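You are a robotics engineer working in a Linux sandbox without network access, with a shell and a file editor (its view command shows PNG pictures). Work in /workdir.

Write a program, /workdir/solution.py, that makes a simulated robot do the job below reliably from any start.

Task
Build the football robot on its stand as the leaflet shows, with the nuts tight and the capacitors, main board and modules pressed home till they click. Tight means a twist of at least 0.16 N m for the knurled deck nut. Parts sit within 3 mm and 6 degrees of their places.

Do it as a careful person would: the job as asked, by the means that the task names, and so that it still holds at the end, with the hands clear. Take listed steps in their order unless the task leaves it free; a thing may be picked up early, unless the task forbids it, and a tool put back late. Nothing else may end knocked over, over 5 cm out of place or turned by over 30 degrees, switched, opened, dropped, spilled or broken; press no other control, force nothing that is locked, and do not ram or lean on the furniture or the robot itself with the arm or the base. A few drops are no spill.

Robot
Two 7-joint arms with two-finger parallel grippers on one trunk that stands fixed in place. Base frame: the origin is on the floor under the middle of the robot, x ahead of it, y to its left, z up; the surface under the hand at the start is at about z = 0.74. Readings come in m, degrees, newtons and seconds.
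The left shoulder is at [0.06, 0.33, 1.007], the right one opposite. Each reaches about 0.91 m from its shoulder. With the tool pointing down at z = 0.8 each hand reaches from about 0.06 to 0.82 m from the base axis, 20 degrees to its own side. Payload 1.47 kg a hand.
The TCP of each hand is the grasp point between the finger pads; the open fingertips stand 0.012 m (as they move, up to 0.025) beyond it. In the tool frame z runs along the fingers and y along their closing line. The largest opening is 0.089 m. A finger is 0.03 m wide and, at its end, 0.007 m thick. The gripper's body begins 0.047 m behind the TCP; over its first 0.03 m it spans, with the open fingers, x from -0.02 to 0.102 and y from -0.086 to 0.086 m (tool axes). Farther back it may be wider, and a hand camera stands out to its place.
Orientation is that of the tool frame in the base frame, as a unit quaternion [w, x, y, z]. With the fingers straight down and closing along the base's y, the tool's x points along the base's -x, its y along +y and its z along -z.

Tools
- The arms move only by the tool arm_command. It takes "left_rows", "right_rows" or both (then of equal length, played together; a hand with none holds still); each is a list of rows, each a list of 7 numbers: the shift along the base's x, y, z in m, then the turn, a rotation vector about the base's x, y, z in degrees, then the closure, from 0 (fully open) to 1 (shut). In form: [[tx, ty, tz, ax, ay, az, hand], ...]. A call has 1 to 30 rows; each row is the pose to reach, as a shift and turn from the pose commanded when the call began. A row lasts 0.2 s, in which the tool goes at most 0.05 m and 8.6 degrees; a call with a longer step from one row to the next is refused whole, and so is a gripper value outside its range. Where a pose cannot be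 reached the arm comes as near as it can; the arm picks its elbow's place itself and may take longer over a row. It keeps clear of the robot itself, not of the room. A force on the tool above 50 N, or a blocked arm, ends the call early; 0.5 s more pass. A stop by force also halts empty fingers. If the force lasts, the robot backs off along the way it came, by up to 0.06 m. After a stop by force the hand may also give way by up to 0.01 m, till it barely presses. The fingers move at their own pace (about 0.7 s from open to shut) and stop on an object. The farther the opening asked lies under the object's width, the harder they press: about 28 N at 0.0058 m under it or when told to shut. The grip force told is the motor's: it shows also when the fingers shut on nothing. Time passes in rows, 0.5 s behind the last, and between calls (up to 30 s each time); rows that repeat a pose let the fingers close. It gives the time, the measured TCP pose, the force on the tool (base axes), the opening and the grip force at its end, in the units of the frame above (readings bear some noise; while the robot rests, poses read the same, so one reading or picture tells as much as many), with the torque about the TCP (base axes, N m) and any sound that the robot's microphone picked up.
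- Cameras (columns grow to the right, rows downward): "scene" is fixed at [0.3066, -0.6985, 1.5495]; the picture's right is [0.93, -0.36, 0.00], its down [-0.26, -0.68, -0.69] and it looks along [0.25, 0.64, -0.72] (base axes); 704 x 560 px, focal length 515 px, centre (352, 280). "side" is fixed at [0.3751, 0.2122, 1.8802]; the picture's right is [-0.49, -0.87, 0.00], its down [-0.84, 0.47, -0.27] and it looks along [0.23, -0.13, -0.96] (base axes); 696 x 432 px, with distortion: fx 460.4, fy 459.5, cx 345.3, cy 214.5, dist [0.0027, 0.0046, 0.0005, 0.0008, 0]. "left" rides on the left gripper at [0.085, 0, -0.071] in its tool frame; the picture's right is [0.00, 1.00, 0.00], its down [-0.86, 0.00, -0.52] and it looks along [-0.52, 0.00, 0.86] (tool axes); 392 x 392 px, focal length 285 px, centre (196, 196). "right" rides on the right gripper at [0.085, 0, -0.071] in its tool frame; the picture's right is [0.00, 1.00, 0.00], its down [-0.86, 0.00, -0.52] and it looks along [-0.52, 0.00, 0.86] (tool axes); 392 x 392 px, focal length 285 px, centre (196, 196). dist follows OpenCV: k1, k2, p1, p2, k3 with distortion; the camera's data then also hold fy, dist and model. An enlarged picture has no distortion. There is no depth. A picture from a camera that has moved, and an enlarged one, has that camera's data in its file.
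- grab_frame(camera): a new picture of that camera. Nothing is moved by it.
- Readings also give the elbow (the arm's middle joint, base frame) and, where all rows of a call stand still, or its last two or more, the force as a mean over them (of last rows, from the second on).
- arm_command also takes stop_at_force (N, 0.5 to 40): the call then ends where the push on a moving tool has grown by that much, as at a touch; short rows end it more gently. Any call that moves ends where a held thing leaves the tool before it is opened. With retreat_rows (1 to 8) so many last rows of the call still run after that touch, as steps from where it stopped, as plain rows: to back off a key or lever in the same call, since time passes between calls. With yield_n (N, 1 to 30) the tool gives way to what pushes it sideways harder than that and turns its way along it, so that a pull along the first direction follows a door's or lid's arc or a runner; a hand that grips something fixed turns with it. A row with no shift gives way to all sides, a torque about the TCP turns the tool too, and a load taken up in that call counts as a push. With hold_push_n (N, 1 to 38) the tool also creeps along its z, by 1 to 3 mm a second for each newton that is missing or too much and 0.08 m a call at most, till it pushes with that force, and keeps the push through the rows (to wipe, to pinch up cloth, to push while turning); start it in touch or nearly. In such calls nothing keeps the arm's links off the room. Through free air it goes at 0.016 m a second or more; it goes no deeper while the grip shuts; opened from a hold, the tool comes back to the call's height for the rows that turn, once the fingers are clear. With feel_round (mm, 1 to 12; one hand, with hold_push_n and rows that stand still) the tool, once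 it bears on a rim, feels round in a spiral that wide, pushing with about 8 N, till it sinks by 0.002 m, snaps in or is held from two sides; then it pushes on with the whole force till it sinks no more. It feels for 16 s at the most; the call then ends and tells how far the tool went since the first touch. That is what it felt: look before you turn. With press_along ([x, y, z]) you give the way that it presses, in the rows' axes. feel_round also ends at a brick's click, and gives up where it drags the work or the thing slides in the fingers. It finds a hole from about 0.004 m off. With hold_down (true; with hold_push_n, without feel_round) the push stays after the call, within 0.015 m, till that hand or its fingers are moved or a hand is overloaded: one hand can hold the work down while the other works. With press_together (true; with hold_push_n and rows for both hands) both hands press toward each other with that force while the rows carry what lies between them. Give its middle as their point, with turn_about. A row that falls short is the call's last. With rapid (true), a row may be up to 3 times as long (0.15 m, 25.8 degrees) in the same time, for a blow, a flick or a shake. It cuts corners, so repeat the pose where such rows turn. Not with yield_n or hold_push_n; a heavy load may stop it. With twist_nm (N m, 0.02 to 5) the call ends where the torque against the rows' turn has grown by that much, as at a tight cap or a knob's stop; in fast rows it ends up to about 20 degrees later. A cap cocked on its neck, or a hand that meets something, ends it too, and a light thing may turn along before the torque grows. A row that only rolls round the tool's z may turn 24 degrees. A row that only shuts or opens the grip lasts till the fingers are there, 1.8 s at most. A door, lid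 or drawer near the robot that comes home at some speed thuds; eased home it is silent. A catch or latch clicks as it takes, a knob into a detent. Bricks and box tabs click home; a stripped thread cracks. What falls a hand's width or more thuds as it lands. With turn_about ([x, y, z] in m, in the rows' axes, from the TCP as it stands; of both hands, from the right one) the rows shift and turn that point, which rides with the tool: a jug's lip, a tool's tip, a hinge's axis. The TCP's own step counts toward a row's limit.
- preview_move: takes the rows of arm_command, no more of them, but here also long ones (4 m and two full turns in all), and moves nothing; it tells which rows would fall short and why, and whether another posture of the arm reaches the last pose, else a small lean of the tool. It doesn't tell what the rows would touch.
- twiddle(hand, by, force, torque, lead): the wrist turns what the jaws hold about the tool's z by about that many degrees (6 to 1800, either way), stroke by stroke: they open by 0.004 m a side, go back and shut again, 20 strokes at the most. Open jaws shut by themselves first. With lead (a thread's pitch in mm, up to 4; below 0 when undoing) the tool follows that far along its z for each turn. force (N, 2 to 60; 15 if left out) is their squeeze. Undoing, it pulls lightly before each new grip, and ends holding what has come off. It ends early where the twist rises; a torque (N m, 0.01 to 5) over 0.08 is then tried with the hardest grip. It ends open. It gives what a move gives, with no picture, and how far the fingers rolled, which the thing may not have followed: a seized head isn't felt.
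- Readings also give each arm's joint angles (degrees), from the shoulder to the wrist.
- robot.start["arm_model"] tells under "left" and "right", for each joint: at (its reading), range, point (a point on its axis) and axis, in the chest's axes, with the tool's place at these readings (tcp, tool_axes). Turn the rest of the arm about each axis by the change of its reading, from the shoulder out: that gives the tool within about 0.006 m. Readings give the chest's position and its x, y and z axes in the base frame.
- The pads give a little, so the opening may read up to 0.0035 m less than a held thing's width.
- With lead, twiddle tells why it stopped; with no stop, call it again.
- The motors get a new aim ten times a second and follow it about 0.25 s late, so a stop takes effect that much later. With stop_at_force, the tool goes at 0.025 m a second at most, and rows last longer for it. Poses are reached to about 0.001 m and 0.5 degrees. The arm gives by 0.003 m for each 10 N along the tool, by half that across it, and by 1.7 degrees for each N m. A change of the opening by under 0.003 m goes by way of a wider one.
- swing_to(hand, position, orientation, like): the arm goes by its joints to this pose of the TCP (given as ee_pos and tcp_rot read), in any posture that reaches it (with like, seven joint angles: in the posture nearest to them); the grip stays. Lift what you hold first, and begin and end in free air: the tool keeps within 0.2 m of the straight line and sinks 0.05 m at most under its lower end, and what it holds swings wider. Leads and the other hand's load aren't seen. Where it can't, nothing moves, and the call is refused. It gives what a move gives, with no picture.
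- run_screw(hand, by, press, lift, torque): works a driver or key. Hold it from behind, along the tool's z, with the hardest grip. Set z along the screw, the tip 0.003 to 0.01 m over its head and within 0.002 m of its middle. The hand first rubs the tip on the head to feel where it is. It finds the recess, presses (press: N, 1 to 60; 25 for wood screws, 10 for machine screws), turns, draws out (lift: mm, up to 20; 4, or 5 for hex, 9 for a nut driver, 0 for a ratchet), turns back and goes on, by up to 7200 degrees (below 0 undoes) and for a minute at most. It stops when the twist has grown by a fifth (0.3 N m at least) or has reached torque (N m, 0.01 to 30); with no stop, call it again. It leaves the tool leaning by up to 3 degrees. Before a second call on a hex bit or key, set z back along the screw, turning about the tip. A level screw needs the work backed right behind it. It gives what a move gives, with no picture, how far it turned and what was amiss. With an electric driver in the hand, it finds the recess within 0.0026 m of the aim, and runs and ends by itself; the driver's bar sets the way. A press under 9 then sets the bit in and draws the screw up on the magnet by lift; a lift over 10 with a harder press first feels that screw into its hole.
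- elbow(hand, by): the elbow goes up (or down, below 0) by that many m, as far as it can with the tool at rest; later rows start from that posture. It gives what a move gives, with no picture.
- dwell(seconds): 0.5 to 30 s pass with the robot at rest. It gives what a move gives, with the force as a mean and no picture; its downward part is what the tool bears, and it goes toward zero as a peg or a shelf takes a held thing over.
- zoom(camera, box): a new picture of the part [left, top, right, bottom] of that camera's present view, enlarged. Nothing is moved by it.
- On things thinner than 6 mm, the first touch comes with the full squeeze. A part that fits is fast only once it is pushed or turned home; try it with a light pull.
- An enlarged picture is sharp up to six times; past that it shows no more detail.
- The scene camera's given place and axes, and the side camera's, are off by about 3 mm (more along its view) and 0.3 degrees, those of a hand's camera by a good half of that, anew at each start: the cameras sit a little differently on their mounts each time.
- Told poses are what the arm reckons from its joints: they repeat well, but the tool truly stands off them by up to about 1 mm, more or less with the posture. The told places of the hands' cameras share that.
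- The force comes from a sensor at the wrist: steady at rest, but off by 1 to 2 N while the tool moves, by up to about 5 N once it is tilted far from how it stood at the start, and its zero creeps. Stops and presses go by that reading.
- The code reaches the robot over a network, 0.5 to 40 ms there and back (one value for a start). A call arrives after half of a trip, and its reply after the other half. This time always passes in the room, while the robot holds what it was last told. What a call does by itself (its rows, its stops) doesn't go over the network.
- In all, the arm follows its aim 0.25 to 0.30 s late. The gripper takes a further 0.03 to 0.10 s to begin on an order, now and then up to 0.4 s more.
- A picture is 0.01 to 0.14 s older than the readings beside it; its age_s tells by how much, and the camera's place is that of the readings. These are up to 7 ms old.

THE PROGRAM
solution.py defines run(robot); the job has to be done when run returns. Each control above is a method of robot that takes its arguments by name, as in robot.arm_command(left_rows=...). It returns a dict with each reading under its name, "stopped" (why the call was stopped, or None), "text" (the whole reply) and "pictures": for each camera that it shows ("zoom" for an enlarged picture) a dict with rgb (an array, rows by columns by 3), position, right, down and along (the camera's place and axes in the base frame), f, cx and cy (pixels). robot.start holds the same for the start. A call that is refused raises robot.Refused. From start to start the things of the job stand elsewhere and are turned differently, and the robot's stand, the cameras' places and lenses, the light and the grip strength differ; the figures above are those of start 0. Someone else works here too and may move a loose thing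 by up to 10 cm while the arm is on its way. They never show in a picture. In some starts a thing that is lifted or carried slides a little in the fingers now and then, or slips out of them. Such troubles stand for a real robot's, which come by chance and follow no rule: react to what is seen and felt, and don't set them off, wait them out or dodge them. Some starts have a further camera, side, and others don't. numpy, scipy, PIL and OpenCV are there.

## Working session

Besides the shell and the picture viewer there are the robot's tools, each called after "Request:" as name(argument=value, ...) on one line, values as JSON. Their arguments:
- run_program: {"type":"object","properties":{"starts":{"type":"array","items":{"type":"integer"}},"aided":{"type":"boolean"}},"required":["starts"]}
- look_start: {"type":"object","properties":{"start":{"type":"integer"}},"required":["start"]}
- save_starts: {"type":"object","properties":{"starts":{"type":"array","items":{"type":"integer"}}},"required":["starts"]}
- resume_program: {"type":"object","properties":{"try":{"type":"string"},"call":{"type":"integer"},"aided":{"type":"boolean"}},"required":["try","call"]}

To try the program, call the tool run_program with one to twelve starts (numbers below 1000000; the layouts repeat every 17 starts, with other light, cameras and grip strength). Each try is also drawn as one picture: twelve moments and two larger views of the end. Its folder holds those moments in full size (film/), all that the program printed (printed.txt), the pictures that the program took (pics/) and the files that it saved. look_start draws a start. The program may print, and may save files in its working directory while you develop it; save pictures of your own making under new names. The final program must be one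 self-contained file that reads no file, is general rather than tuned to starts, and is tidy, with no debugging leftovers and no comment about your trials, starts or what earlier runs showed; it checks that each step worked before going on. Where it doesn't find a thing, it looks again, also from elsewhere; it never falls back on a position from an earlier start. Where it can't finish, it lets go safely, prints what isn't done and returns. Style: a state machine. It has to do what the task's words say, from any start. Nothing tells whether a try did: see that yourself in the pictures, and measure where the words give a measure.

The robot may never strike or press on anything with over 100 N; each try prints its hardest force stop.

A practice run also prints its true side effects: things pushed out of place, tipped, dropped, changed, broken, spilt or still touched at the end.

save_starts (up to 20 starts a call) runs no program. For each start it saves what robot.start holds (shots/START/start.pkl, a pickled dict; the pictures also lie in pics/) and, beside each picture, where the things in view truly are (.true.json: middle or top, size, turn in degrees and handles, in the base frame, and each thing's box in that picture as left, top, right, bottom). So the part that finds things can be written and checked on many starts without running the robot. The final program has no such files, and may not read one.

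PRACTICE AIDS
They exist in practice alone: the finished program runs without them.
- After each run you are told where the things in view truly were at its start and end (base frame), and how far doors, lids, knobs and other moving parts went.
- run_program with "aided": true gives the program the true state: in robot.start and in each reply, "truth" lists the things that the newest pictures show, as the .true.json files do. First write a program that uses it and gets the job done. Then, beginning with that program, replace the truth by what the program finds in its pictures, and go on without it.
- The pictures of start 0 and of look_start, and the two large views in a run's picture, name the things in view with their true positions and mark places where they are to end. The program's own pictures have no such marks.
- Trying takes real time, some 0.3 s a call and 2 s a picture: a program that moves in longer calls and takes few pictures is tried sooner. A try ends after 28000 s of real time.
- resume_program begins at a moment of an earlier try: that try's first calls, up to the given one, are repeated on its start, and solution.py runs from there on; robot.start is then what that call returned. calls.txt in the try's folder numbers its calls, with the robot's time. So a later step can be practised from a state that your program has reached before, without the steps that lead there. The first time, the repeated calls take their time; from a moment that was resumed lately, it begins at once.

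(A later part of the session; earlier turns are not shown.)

```bash
cd /workdir && wc -l src/* && cat src/60_job.py
```

```text
   249 src/10_geometry.py
    70 src/15_paints.py
   122 src/20_models.py
   368 src/30_vision.py
   222 src/35_finding.py
   221 src/40_hands.py
   249 src/50_planning.py
   480 src/60_job.py
  1981 total
# ---------------------------------------------------------------- the job

State = enum.Enum("State", "SURVEY CALIBRATE CHOOSE INSPECT PLAN PICK STAGE ALIGN INSERT PRESS SCREW VERIFY REVIEW "
                           "RECOVER FINISH DONE")
PATIENCE = 14       # how often a state may come up for one step
TWIST = 0.24        # N m, with a margin over what counts as tight
OVERVIEW = (46, 0, 346, 300)


def centred(held, grip):
    """The pose that a part takes in the tool frame as the fingers close on it."""
    meant = held @ grip.tool
    square = pose(meant[:3, 3] * [1, 0, 1]) @ swing(meant[:3, 1], Y) @ pose(rot=meant[:3, :3])
    return square @ inv(grip.tool)


class Job:
    """The state machine: each state is a method that returns the next state."""

    def __init__(self, robot):
        self.scene, self.hands = Scene(), [Hand(robot, "left"), Hand(robot, "right")]
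        self.hand, self.calibrated = self.hands[1], False
        self.thing = self.place = None      # the part in hand or next in turn, and where to look for it
        self.way = self.held = None         # the plan for it, and its pose in the tool frame while it is held
        self.fast = False                   # whether it has clicked home or been screwed tight
        self.visits, self.shunned = collections.Counter(), []

    def run(self):
        state = State.SURVEY
        while state is not State.DONE:
            state = self.advance(state)

    def advance(self, state):
        self.visits[self.step, state] += 1
        if self.visits[self.step, state] > PATIENCE:
            state = State.FINISH
        try:
            return getattr(self, state.name.lower())()
        except Exception as trouble:
            print(f"{state.name.lower()}: {trouble}")
            self.log("trouble", trouble)
            return State.DONE if state is State.FINISH else State.RECOVER

    @property
    def steps(self):
        """The steps that are still to do."""
        return [step for step in STEPS if not any(thing.seated is step for thing in self.scene.things)]

    @property
    def step(self):
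        return next(iter(self.steps), None)

    @property
    def chassis(self):
        return self.scene.all("chassis")[0]

    def seat(self, step, near):
        """The pose that a step's part is to have: of those that fit, the nearest to a given one."""
        seat = self.scene.all(step.host)[0].pose @ step.seat
        return min((seat @ turn(Z, 360 * k / step.ways) for k in range(step.ways)), key=lambda T: apart(T, near)[1])

    def tries(self, state):
        return self.visits[self.step, state]

    # -- getting about

    def use(self, hand):
        """Give the table to this hand."""
        if hand is not self.hand:
            self.park()
        self.hand = hand

    def park(self):
        if apart(self.hand.pose, self.hand.rest)[0] > 20:
            try:
                self.travel(self.hand.rest)
            except OutOfReach:
                self.hand.untangle()

    def travel(self, goal):
        """Up, across and down to a pose, over all that stands on the table."""
        hand, level = self.hand, self.scene.level(self.thing if self.held is not None else None) + 18
        riders = [(fingers(round(hand.opening)), np.eye(4)), (PALM, np.eye(4))]
        riders += [(self.thing.kind.shape, self.held)] if self.held is not None else []

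        def raised(T):
            for _ in range(3):
                T = hand.eased(shift(z=max(level - min(lowest(shape, T @ S) for shape, S in riders), 0)) @ T)
            return T

        hand.go(*map(raised, [hand.pose, *hand.route([goal], 150, 40)]), goal)

    def outlooks(self, hand, point, distance, count):
        """Poses from which the hand's camera sees a point from well different sides; they vary from look to look."""
        options, level, bodies, rng = [], self.scene.level() + 15, self.scene.bodies(), self.scene.rng
        tall = [thing.body for thing in self.scene.things if np.linalg.norm(thing.middle - point) > 0.6 * thing.kind.shape.radius]
        for yaw, pitch, lean in itertools.product(np.arange(rng.uniform(0, 20), 360, 20), (-24, -12, 6), (0, 15, 30, 45)):
            T = hand.leaned(viewing(point, yaw, pitch, distance), lean, point)
            eye = (T @ HAND_CAMERA)[:3, 3]
            slant, strain = angle(eye - point, Z), hand.strain(T)
            if strain < 0.9 and slant < 60 and lowest(fingers(89), T) > level:
                hidden = first_hit(tall, eye, unit(point - eye)[None])[0][0] < distance - 25
                cost = 0.4 * strain ** 2 + abs(slant - 36) / 40 + lean / 100 + hidden + rng.uniform(0, 0.15)
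                options.append((cost, eye - point, T))
        chosen = []
        while options and len(chosen) < count:
            best = min(range(len(options)), key=lambda k: options[k][0]
                       - sum(min(angle(options[k][1], sight), 60) for _, sight, _ in chosen) / 30)
            option = options.pop(best)
            if hand_gap(option[2], FULL_OPENING, bodies) > 20:
                chosen.append(option)
        return sorted((T for _, _, T in chosen), key=lambda T: hand.winding(T) * np.sign(-hand.winding(hand.pose)))

    def look_round(self, point, reach, distance, count, hand=None):
        """Pictures of what lies within reach of a point."""
        hand = hand or min(self.hands, key=lambda hand: np.linalg.norm(point - hand.shoulder) - 40 * (hand is self.hand))
        self.use(hand)
        hand.raise_elbow()
        if hand.opening < 20:
            hand.open_to(FULL_OPENING)
        pictures = []
        for T in self.outlooks(hand, point, distance, count):
            with contextlib.suppress(OutOfReach):
                self.travel(T)
            pictures.append(hand.close_up(point[None], reach))
        return pictures

    # -- finding things

    def survey(self):
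        """Sweep the table with each hand's camera, by another path each time."""
        pictures, sweep = [], sum(count for (_, state), count in self.visits.items() if state is State.SURVEY) - 1
        for hand in self.hands:
            self.use(hand)
            hand.open_to(FULL_OPENING)
            for k, y in enumerate((560, 455, 325, 195, 65)):
                x, lean = ((480, 10), (570, -1))[(k + sweep) % 2]
                camera = shift(x, (y - 20 * (sweep % 3)) * hand.side, 1185) @ turn(Y, -lean) @ tool_pose((0, 0, 0), 90 * hand.side, 17)
                with contextlib.suppress(OutOfReach):
                    self.travel(camera @ shift(*-HAND_CAMERA[:3, 3]))
                pictures += [hand.picture((0, 0, 236, 236)), hand.picture((156, 0, 392, 236))]
            if hand is self.hands[0] and not self.scene.all("leaflet"):
                self.travel(tool_pose((540 - 15 * (sweep % 3), -10, 1120), 0, -30))
                pictures.append(hand.picture())
        self.scene.find_fixtures(pictures)
        if not self.scene.all("chassis"):
            return State.SURVEY
        self.scene.take_in(pictures)
        return State.CHOOSE if self.calibrated else State.CALIBRATE

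    def calibrate(self):
        """Find how each hand's camera sits, and where exactly the chassis stands."""
        poses = []
        for hand in self.hands[::-1]:
            middle = self.chassis.pose[:3, 3]
            pictures = self.look_round(middle, 105, 280, 4, hand) + self.look_round(middle, 105, 420, 1, hand)
            poses.append(calibrate(hand.mount, pictures, *self.chassis.body))
        if max(apart(*poses)) > 3:
            raise Trouble("the two cameras disagree on the chassis")
        self.chassis.pose, self.calibrated = nudge(poses[0], offset(poses[1], poses[0]) / 2), True
        return State.CHOOSE

    def loose(self):
        return [thing for thing in self.scene.all(self.step.name) if not thing.seated]

    def choose(self):
        self.way = None
        if not self.steps:
            return State.FINISH
        if not self.loose():
            return State.SURVEY if self.tries(State.SURVEY) < 4 else State.FINISH
        seat = self.seat(self.step, np.eye(4))[:3, 3]
        self.place = min((thing.middle for thing in self.loose()), key=lambda place: np.linalg.norm(place - seat) - 20 * place[2]
                         + 900 * sum(np.linalg.norm(T[:3, 3] - place) < 45 for hand, T in self.shunned if hand is None))
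        return State.INSPECT

    def inspect(self):
        """Look closely at the part; where it is not there, look wider."""
        for reach, distance in ((KINDS[self.step.name].shape.radius + 45, 270), (190, 400)):
            self.scene.take_in(self.look_round(self.place, reach, distance, 3), around(self.place, reach))
            near = [thing for thing in self.loose() if np.linalg.norm(thing.middle - self.place) < reach - 20]
            if near:
                self.thing = min(near, key=lambda thing: np.linalg.norm(thing.middle - self.place))
                well_seen = distance < 300 and np.linalg.norm(self.thing.middle - self.place) < 30
                self.place = self.thing.middle
                return State.PLAN if well_seen else State.INSPECT
        return State.SURVEY if self.tries(State.SURVEY) < 4 else State.CHOOSE

    def planner(self):
        return Planner(self.scene, self.hands, self.thing, self.step, self.shunned)

    def plan(self):
        self.way = self.planner().plan()
        if self.way is None:
            self.shunned.append((None, pose(self.place)))
            return State.CHOOSE
        return State.PICK

    # -- handling

    def pick(self):
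        hand, grip, thing = self.way.hand, self.way.grip, self.thing
        shape, others = thing.kind.shape, self.scene.bodies(thing)
        self.use(hand)
        hand.open_to(self.way.opening)
        self.travel(thing.pose @ grip.tool @ shift(z=-HOVER))
        picture = hand.close_up(apply(thing.pose, shape.corners))
        thing.pose, borne = refine(shape, thing.pose, [picture], (0.8, 0.8, 0.3, 0.3, 0.3, 0.1 if shape.round else 1), others)
        self.log("hover", borne, thing, picture)
        if borne < (0.5 if self.tries(State.PICK) < 5 else 0.25) * thing.borne:
            return State.INSPECT
        tool = thing.pose @ grip.tool
        if not hand.feel_to(tool @ shift(z=-8), tool, force=7):
            raise Trouble(f"the fingers met something on their way to the {thing.kind.name}")
        hand.settle(tool)
        hand.open_to(0)
        self.log("grip", hand.opening, grip.width, hand.force)
        if not -3 < hand.opening - grip.width < 2:
            raise Trouble(f"the fingers closed to {hand.opening:.0f} mm on the {thing.kind.name}")
        self.held = centred(inv(hand.pose) @ thing.pose, grip)
        self.lift(LIFT)
        self.check_hold()
        return State.ALIGN if self.way.final else State.STAGE

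    def lift(self, height):
        """Lift the held part straight up; if it is stuck, leave it."""
        start = self.hand.pose
        if not self.hand.feel_to(shift(z=height) @ start, force=14) and self.holds():
            self.hand.feel_to(start, force=18)
            self.let_go(6)
            raise Trouble(f"the {self.thing.kind.name} does not come up")

    def holds(self):
        return self.held is not None and self.hand.opening > max(self.way.grip.width - 9, 5)

    def check_hold(self):
        """See that the part is still in the fingers, and how it sits there."""
        hand, thing, shape = self.hand, self.thing, self.thing.kind.shape
        if not self.holds():
            raise Trouble(f"the {thing.kind.name} has slipped out")
        picture = hand.close_up(apply(hand.pose @ self.held, shape.corners), 8)

        def fit(T, *sigma):
            return refine(shape, T, [picture], (*sigma, 0.1 if shape.round else 0.5), self.scene.bodies(thing), picture.tool)

        T, borne = fit(picture.tool @ self.held, 0.7, 0.4, 0.4, 0.4, 1.5)
        slides = [fit(picture.tool @ shift(z=down) @ self.held, 2, 0.4, 2.5, 0.5, 5) for down in (0, 5)]
        slid, borne_slid = max(slides, key=lambda fit: fit[1])
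        self.log("held", borne, offset(inv(picture.tool) @ T, self.held), borne_slid, offset(inv(picture.tool) @ slid, self.held), hand.opening, (picture, shape, T))
        if borne_slid > 1.12 * borne + 0.03:
            T, borne = fit(slid, 0.7, 0.4, 0.7, 0.4, 1.5)
            self.log("SLID", borne, (picture, shape, T))
        self.held, thing.pose = inv(picture.tool) @ T, T
        if borne < 0.2:
            raise Trouble(f"the {thing.kind.name} does not sit in the fingers as it should")
        return picture

    def let_go(self, extra):
        hand = self.hand
        self.thing.pose, self.held = hand.pose @ self.held, None
        self.place = self.thing.middle
        hand.open_to(hand.opening + extra)
        hand.go(hand.pose @ shift(z=-HOVER), pace=0.4)

    def stage(self):
        """Put the part down on the table, to grip it anew."""
        hand, goal = self.hand, self.way.goal
        self.travel(shift(z=25) @ goal @ inv(self.held))
        with contextlib.suppress(Trouble):
            self.check_hold()
        rests = not hand.feel_to(shift(z=-8) @ goal @ inv(self.held), force=4, stride=2)
        self.log("staged", rests, hand.force, lowest(self.thing.kind.shape, hand.pose @ self.held))
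        self.let_go(10)
        return State.INSPECT

    def refit(self, thing, pictures, width):
        """The level pose of the chassis or of a fitted part, as these pictures show it."""
        shape = CHASSIS if thing is self.chassis else thing.kind.shape
        lean, spin = (1.0, 1.5) if thing.kind.name == "deck" else (0.1, 0.8)
        sigma = width, width, 0.35, lean, lean, spin * width
        T, borne = refine(shape, thing.pose, pictures, sigma, self.scene.bodies(thing))
        self.log(thing.kind.name, borne, offset(T, thing.pose), (pictures[-1], shape, T))
        return levelled(T, thing.pose[2, 3]) if borne > 0.25 else thing.pose

    def track(self, pictures, width):
        """Follow the robot that is being built as it shifts on its stand."""
        topmost = next((deck for deck in self.scene.all("deck") if deck.seated), self.chassis)
        move = self.refit(topmost, pictures, width) @ inv(topmost.pose)
        for thing in self.scene.things:
            if thing.seated or thing is self.chassis:
                thing.pose = move @ thing.pose
        for board in self.scene.all("board"):
            if board.seated:
                board.pose = self.refit(board, pictures, 0.4)

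    def align(self):
        """Bring the part over its seat, and see the two together."""
        hand, step = self.hand, self.step
        self.travel(shift(z=step.rise) @ self.way.goal @ inv(self.held))
        self.check_hold()
        home = self.way.goal @ inv(self.held)
        if max(apart(home, self.way.goal @ self.way.grip.tool)) > 3:
            if hand.strain(home) > 1 or hand_gap(home, hand.opening + 5, self.scene.bodies(self.thing)) < 0.3:
                raise Trouble(f"the {step.name} has slid too far to be fitted")
        if step.rise > step.entry + 20:
            hand.go(shift(z=step.rise) @ home, pace=0.4)
        if not hand.feel_to(shift(z=step.entry + 8) @ home, force=8):
            raise Trouble(f"the {step.name} met something above its seat")
        self.track([self.check_hold(), hand.picture(OVERVIEW)], 1.0)
        self.way.goal = self.seat(step, self.way.goal)
        return State.INSERT

    def height(self):
        """How high the held part is over the place where it is to be let go."""
        return (self.hand.pose @ self.held)[2, 3] - self.way.goal[2, 3]

    def insert(self):
        hand, step = self.hand, self.step
        home, enough = self.way.goal @ inv(self.held), 2.5 if step.finish == "rest" else step.entry - 2
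        hand.settle(shift(z=step.entry + 4) @ home)
        hand.heard.clear()
        self.log("over", self.height(), offset(hand.pose, home))
        hand.feel_to(shift(z=-3) @ home, force=5, stride=1.5)
        self.log("down", self.height(), offset(hand.pose, home), hand.force, bool(hand.stopped), hand.heard, hand.elbow.round())
        for radius in (3, 3)[:1 + (step.entry > 20)]:
            if self.holds() and self.height() > enough:
                hand.play([hand.pose] * 3, hold_push_n=12, feel_round=radius, press_along=[0, 0, -1])
                self.log("felt", self.height(), offset(hand.pose, home), hand.force, hand.text)
        if not self.holds() or self.height() > enough:
            raise Trouble(f"the {step.name} does not go in")
        self.fast = False
        if step.finish == "rest":
            self.let_go(5)
        return {"rest": State.VERIFY, "click": State.PRESS, "screw": State.SCREW}[step.finish]

    def press(self):
        """Press the part home: as it is held, or else with the shut fingertips."""
        hand, shape = self.hand, self.thing.kind.shape
        if self.held is not None:
            if not hand.clicked:
                hand.feel_to(shift(z=-18) @ hand.pose, force=15, stride=1.5)
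            self.log("pressed", self.height(), hand.force, hand.stopped, hand.heard)
            self.let_go(5)
        if not hand.clicked:
            top = self.way.goal @ pose(shape.corners[:, 2].max() * Z, self.way.grip.tool[:3, :3]) @ shift(z=-tip_depth(0))
            hand.open_to(0)
            self.travel(shift(z=self.step.entry + 8) @ top)
            hand.feel_to(shift(z=-25) @ top, force=32, stride=1.5)
            self.log("tips", offset(hand.pose, top), hand.force, hand.stopped, hand.heard)
            hand.go(shift(z=HOVER) @ top, pace=0.4)
            hand.open_to(self.way.opening)
        self.fast = hand.clicked
        return State.VERIFY

    def screw(self):
        """Run the nut down till it is tight; where it binds too soon, take it off again."""
        hand, grip = self.hand, self.way.grip
        square, turned = self.way.goal @ grip.tool, 0
        start = shift(z=self.height()) @ square
        self.thing.pose, self.held = self.way.goal, None
        if max(apart(hand.pose, start)) > 1.5:
            hand.open_to(grip.width + 8)
            hand.settle(start)
        while turned < 3600:
            turned += hand.twiddle(1800, TWIST)
            self.log("twiddle", turned, hand.pose[2, 3] - square[2, 3], hand.text)
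            if hand.stopped:
                break
        self.fast = "torque asked" in str(hand.stopped) and turned > 1400
        if self.fast:
            hand.go(hand.pose @ shift(z=-HOVER), pace=0.4)
            return State.VERIFY
        for _ in range(3):
            hand.twiddle(-1800, 2 * TWIST)
            self.log("undo", hand.pose[2, 3] - square[2, 3], hand.opening, hand.text)
            if hand.stopped:
                break
        self.held = inv(grip.tool)
        raise Trouble("the nut does not run down")

    # -- checking

    def sits(self, thing, step, pictures, width):
        """Whether these pictures show a part in its seat."""
        shape, seat = thing.kind.shape, self.seat(step, thing.pose)
        sigma = width, width, width, 2 * width, 2 * width, 0.1 if shape.round else 2 * width
        T, thing.borne = refine(shape, seat, pictures, sigma, self.scene.bodies(thing))
        distance, degrees = apart(T, seat)
        self.log("sits", thing.kind.name, thing.borne, offset(T, seat), (pictures[-1], shape, T))
        good = thing.borne > 0.3 and distance < 2.4 and degrees < 4.5
        thing.pose = levelled(T, seat[2, 3]) if good else T
        return good

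    def look_over(self, count, hand=None):
        """Pictures of the robot from all round, and its pose by them."""
        pictures = self.look_round(self.chassis.pose[:3, 3] + 40 * Z, 105, 290, count, hand)
        self.track(pictures, 1.5)
        return pictures

    def verify(self):
        """See that the part is in its seat: from where the hand is, or in doubt from all round."""
        step, thing = self.step, self.thing
        thing.pose = self.way.goal
        if step.finish == "screw" or not self.sits(thing, step, [self.hand.picture(OVERVIEW)], 1.0):
            thing.pose = self.way.goal
            if not self.sits(thing, step, self.look_over(3, self.hand), 1.5):
                if not self.fast:
                    print(f"verify: the {step.name} is not in its seat")
                    self.place = thing.middle
                    return State.PLAN if thing.borne > 0.4 else State.INSPECT
                thing.pose = self.seat(step, thing.pose)
        if step.finish == "click" and not self.fast:
            print(f"verify: the {step.name} has not been heard to click")
            if self.tries(State.PRESS) < 3:
                self.way.goal = thing.pose
                return State.PRESS
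        thing.seated, self.shunned, self.way = step, [], None
        return State.REVIEW if self.step is None or self.step.name == "deck" else State.CHOOSE

    def review(self):
        """Look the robot over: a part that has left its seat has to be fitted again."""
        covered = any(deck.seated for deck in self.scene.all("deck"))
        parts = [thing for thing in self.scene.things if thing.seated and thing.seated.finish == "rest"
                 and (not covered or thing.kind.name == "battery")]
        for _ in range(2):
            pictures = self.look_over(3)
            parts = [thing for thing in parts if not self.sits(thing, thing.seated, pictures, 1.5)]
            if not parts:
                break
        for thing in parts:
            print(f"review: the {thing.kind.name} has left its seat")
            thing.seated = None
        return State.CHOOSE

    # -- setbacks and the end

    def recover(self):
        """Get the hand free, and choose where to go on."""
        hand, way = self.hand, self.way
        hand.open_to(0 if self.held is not None else hand.opening + 8 * (hand.closure > 0.99))
        if way:
            self.shunned.append((way.hand, (self.thing.pose if self.held is None else way.goal) @ way.grip.tool))
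        if self.holds():
            self.lift(max(self.step.rise - self.height(), 3) if way.final else 20)
            if way.final and self.tries(State.ALIGN) % 3:
                return State.ALIGN
            self.way = self.planner().put_down(hand, Grip(inv(self.held), way.grip.width, 0, False))
            if self.way and self.tries(State.RECOVER) < PATIENCE - 2:
                return State.STAGE
            self.way = way
            return State.FINISH
        if self.held is not None:
            self.place = np.r_[apply(hand.pose @ self.held, self.thing.kind.shape.middle)[:2], TABLE + 20]
            self.held = None
            self.scene.things.remove(self.thing)
        if lowest(fingers(round(hand.opening)), hand.pose) < self.scene.level():
            with contextlib.suppress(OutOfReach):
                hand.go(hand.pose @ shift(z=-45), pace=0.4)
        if self.tries(State.RECOVER) % 3 == 0:
            self.park()
            hand.untangle()
        self.way = None
        return State.SURVEY if not self.calibrated else State.INSPECT if way else State.CHOOSE

    def finish(self):
        """Let go of what is still held, take the hands away, and tell what is not done."""
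        for step in self.steps:
            print(f"not done: {step}")
        if self.holds():
            self.hand.feel_to(shift(z=-200) @ self.hand.pose, force=4)
            self.let_go(10)
        self.park()
        return State.DONE

    def log(self, *what):
        pass


def run(robot):
    Job(robot).run()
```

```bash
cd /workdir && cat src/40_hands.py
```

```text
# ---------------------------------------------------------------- the arms

DOWN = turn(Y, 180)
ARM_SPAN, WRIST_LENGTH, WRIST_OFFSET = 630.0, 246.8, 76.0
WINDING = 150.0


class Trouble(Exception):
    """A step did not work out."""


class OutOfReach(Trouble):
    """An arm did not get to where it was sent."""


def tool_pose(at, yaw, pitch=0.0):
    """At yaw 0 the camera is on the robot's side; pitch swings the fingers toward the camera's side."""
    return pose(at) @ turn(Z, yaw) @ turn(Y, pitch) @ DOWN


def lean_of(T):
    return rotvec(swing(-Z, T[:3, 2]))


class Hand:
    """One arm with its gripper and camera."""

    def __init__(self, robot, name):
        self.robot, self.name, self.side = robot, name, 1 if name == "left" else -1
        model = robot.start["arm_model"][name]
        self.shoulder = 1000 * (np.array(robot.start["chest position"])
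                                + np.array(model["point"][0]) @ np.array(robot.start["chest axes"]))
        self.rest = tool_pose((350, 500 * self.side, 1080), 160 * self.side)
        self.camera, self.closure, self.heard = HAND_CAMERA, 0.0, []
        self.read(robot.start)
        self.aim = self.pose

    def read(self, reply):
        def value(key):
            return np.array(reply[f"{self.name}_{key}"], float)

        w, *xyz = value("tcp_rot")
        self.pose = pose(1000 * value("ee_pos"), Rotation.from_quat([*xyz, w]).as_matrix())
        self.opening, self.joints = 1000 * float(value("opening")), value("joint angles")
        self.force = value("mean force" if f"{self.name}_mean force" in reply else "wrist_force")
        self.elbow, self.torque = 1000 * value("elbow"), value("wrist_torque")
        self.stopped, self.text = reply["stopped"], reply["text"]
        self.heard += [line for line in self.text.splitlines() if line.startswith("heard")]

    @property
    def clicked(self):
        return any("snap" in sound or "click" in sound for sound in self.heard)

    # -- what the arm can reach

    def winding(self, T):
        """About the angle of the last joint at this pose."""
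        yaw = heading((inv(turn(lean_of(T))) @ T @ DOWN)[:3, 0])
        return (yaw - heading(T[:3, 3] - self.shoulder) - 172 * self.side + 180) % 360 - 180

    def stretch(self, T):
        """From 0 for an easy place and lean to above 1 for one that is out of reach."""
        flange = T[:3, 3] - WRIST_LENGTH * T[:3, 2] - self.shoulder
        along = flange @ T[:3, 2]
        span = np.hypot(along, np.linalg.norm(flange - along * T[:3, 2]) - WRIST_OFFSET)
        inward = -angle(T[:3, 2], -Z) * np.cos(np.radians(heading(T[:3, 2]) - heading(flange)))
        return max((span - 430) / (ARM_SPAN - 430), (270 - span) / 100, inward / 45, 0)

    def strain(self, T):
        """The stretch, or likewise how near the wrist is to the end of its turn."""
        return max(self.stretch(T), (abs(self.winding(T)) - 90) / (WINDING - 90))

    def leaned(self, T, degrees, pivot):
        """The pose turned about a point so that the fingers point farther away from the shoulder."""
        return pose(pivot) @ turn(unit(np.cross(pivot - self.shoulder, Z)), degrees) @ pose(-pivot) @ T

    def eased(self, T):
        """The pose with just so much lean that it is in easy reach."""
        return min((self.leaned(T, degrees, T[:3, 3]) for degrees in range(0, 46, 2)), key=lambda S: max(self.stretch(S), 0.9))

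    def route(self, goals, length=42.0, degrees=7.5):
        """Poses from here through the goals in steps of that size, the wrist turning the way that is free."""
        poses, here = [], self.pose
        wound = self.winding(here)
        wound += 360 * round((self.side * self.joints[6] - wound) / 360)
        for goal in goals:
            wound_goal = self.winding(goal)
            if apart(goal, here)[1] < 20 and abs(wound_goal - wound) > 270:
                wound_goal += 360 * np.sign(wound - wound_goal)
            ends = np.array([[*T[:3, 3], *lean_of(T), w] for T, w in ((here, wound), (goal, wound_goal))])
            knots = np.linspace(ends[0], ends[1], 41)
            yaws = np.unwrap([k[6] + heading(k[:3] - self.shoulder) + 172 * self.side for k in knots], period=360)
            knots[:, 6] = yaws
            steps = np.diff(knots, axis=0)
            cost = np.maximum(np.linalg.norm(steps[:, :3], axis=1) / length,
                              (np.linalg.norm(steps[:, 3:6], axis=1) + np.abs(steps[:, 6])) / degrees)
            cost = np.r_[0, np.cumsum(cost + 1e-9)]
            count = int(cost[-1] + 0.999)
            for at in np.r_[(np.arange(count) + 0.5) / count if count > 1 else [], 1] * cost[-1]:
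                k = np.array([np.interp(at, cost, column) for column in knots.T])
                poses.append(pose(k[:3]) @ turn(k[3:6]) @ turn(Z, k[6]) @ DOWN)
            poses[-1], here, wound = goal, goal, wound_goal
        return poses

    def rows(self, poses):
        steps = [offset(T, self.aim) for T in poses]
        return {f"{self.name}_rows": [[*map(float, s[:3] / 1000), *map(float, s[3:]), self.closure] for s in steps]}

    # -- moving

    def play(self, poses, **options):
        """Run through poses, as far as the arm reaches; true if nothing stopped the hand."""
        distance, degrees = apart(self.aim, self.pose)
        if not 2 < distance < 20 or degrees > 4:
            self.aim = self.pose
        for batch in (poses[k:k + 30] for k in range(0, len(poses), 30)):
            self.read(self.robot.arm_command(**self.rows(batch), **options))
            yielded = self.stopped or "hold_push_n" in options or "commanded pose" in self.text or "short by" in self.text
            self.aim = self.pose if yielded else batch[-1]
            distance, degrees = apart(self.aim, batch[-1])
            if self.stopped or distance > 7 or degrees > 1:
                break
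        return not self.stopped

    def go(self, *goals, pace=1.0):
        """Move through free air."""
        if not self.play(self.route(goals, 42 * pace, 7.5 * pace) + [goals[-1]]):
            raise Trouble(self.stopped)
        self.check_at(goals[-1])

    def check_at(self, goal):
        distance, degrees = apart(self.pose, goal)
        if distance > 12 or degrees > 4:
            raise OutOfReach(f"the {self.name} hand fell short by {distance:.0f} mm and {degrees:.0f} degrees")

    def feel_to(self, *goals, force, stride=5.0):
        """Move slowly till the push grows by that force; true if the hand arrived without."""
        arrived = self.play(self.route(goals, stride, 3), stop_at_force=force)
        if arrived:
            self.check_at(goals[-1])
        return arrived

    def settle(self, goal):
        for _ in range(3):
            distance, degrees = apart(self.pose, goal)
            if distance < 0.35 and degrees < 0.55:
                break
            self.aim = self.pose
            self.play(self.route([goal], 10, 4) + [goal])

    def open_to(self, opening):
        self.closure = float(np.clip(1 - opening / FULL_OPENING, 0, 1))
        self.play([self.pose])

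    def raise_elbow(self):
        """Bring the elbow back up where it has wandered to one side."""
        line = apply(self.pose, -WRIST_LENGTH * Z) - self.shoulder
        if angle(np.cross(line, self.elbow - self.shoulder), np.cross(line, Z)) > 30:
            with contextlib.suppress(self.robot.Refused):
                self.read(self.robot.elbow(hand=self.name, by=0.2))
                self.aim = self.pose

    @property
    def tangle(self):
        """How far the joints of the shoulder are turned from their middles."""
        return np.abs(self.joints[[0, 2]]).max()

    def swing_to_rest(self):
        """Go by the joints to the resting place, into a posture that leaves them all room to turn."""
        x, y, z, w = Rotation.from_matrix(self.rest[:3, :3]).as_quat()
        self.read(self.robot.swing_to(hand=self.name, position=list(self.rest[:3, 3] / 1000), orientation=[w, x, y, z],
                                      like=[-20, -30, -10, 125, 0, 88, -45]))
        self.aim = self.pose

    def twiddle(self, degrees, torque):
        """Screw on or off what lies between the fingers; returns how far they turned."""
        reply = self.robot.twiddle(hand=self.name, by=degrees, lead=float(np.sign(degrees)), torque=torque)
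        self.read(reply)
        self.aim, self.closure = self.pose, 1 - self.opening / FULL_OPENING
        return reply["fingers rolled"]

    # -- seeing

    def picture(self, box=None):
        if box is None:
            data = self.robot.grab_frame(camera=self.name)["pictures"][self.name]
        else:
            data = self.robot.zoom(camera=self.name, box=[int(round(edge)) for edge in box])["pictures"]["zoom"]
        told = Rotation.from_matrix(np.array([data["right"], data["down"], data["along"]]).T).as_matrix()
        tool = pose(self.pose[:3, 3], told @ HAND_CAMERA[:3, :3].T)
        blockers = [(fingers(round(self.opening)), tool), (PALM_FRONT, tool)]
        return Picture(data["rgb"], data["f"], (data["cx"], data["cy"]), tool @ self.camera, blockers)

    def tool_in(self, picture):
        return picture.pose @ inv(self.camera)

    def calibrate(self):
        """Find from the look of the fingers how the camera sits on the hand; true if they showed well."""
        picture = self.picture()
        tool, picture.blockers = self.tool_in(picture), ()
        fits = [refine(pads(self.opening), pose(along * picture.pose[:3, 2]) @ tool, [picture], (2, 2, 2, 0.01, 0.01, 0.01))
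                for along in (-4, -2, 0, 2, 4)]
        seen, borne = max(fits, key=lambda fit: fit[1])
        self.camera = inv(seen) @ picture.pose if borne > 0.42 else self.camera
        return borne > 0.42

    def close_up(self, points, margin=12.0):
        """An enlarged picture of these points."""
        local = apply(inv(self.pose @ HAND_CAMERA), points)
        pixels = CAMERA_SIZE / 2 + CAMERA_FOCUS * local[:, :2] / np.maximum(local[:, 2:], 20)
        lo, hi = np.clip([pixels.min(0), pixels.max(0)], 0, CAMERA_SIZE)
        half = np.clip((hi - lo).max() / 2 + margin * CAMERA_FOCUS / np.median(local[:, 2]), 40, CAMERA_SIZE / 2)
        middle = np.clip((lo + hi) / 2, half, CAMERA_SIZE - half).round()
        return self.picture([*(middle - int(half)), *(middle + int(half))])


def viewing(point, yaw, pitch, distance, above_axis=10.0):
    """The tool pose from which the camera sees a point that far off, so many degrees away from the fingers."""
    camera = tool_pose((0, 0, 0), yaw, pitch) @ HAND_CAMERA
    sight = camera[:3, :3] @ turn(X, above_axis)[:3, 2]
    return tool_pose(point - distance * sight - camera[:3, 3], yaw, pitch)
```

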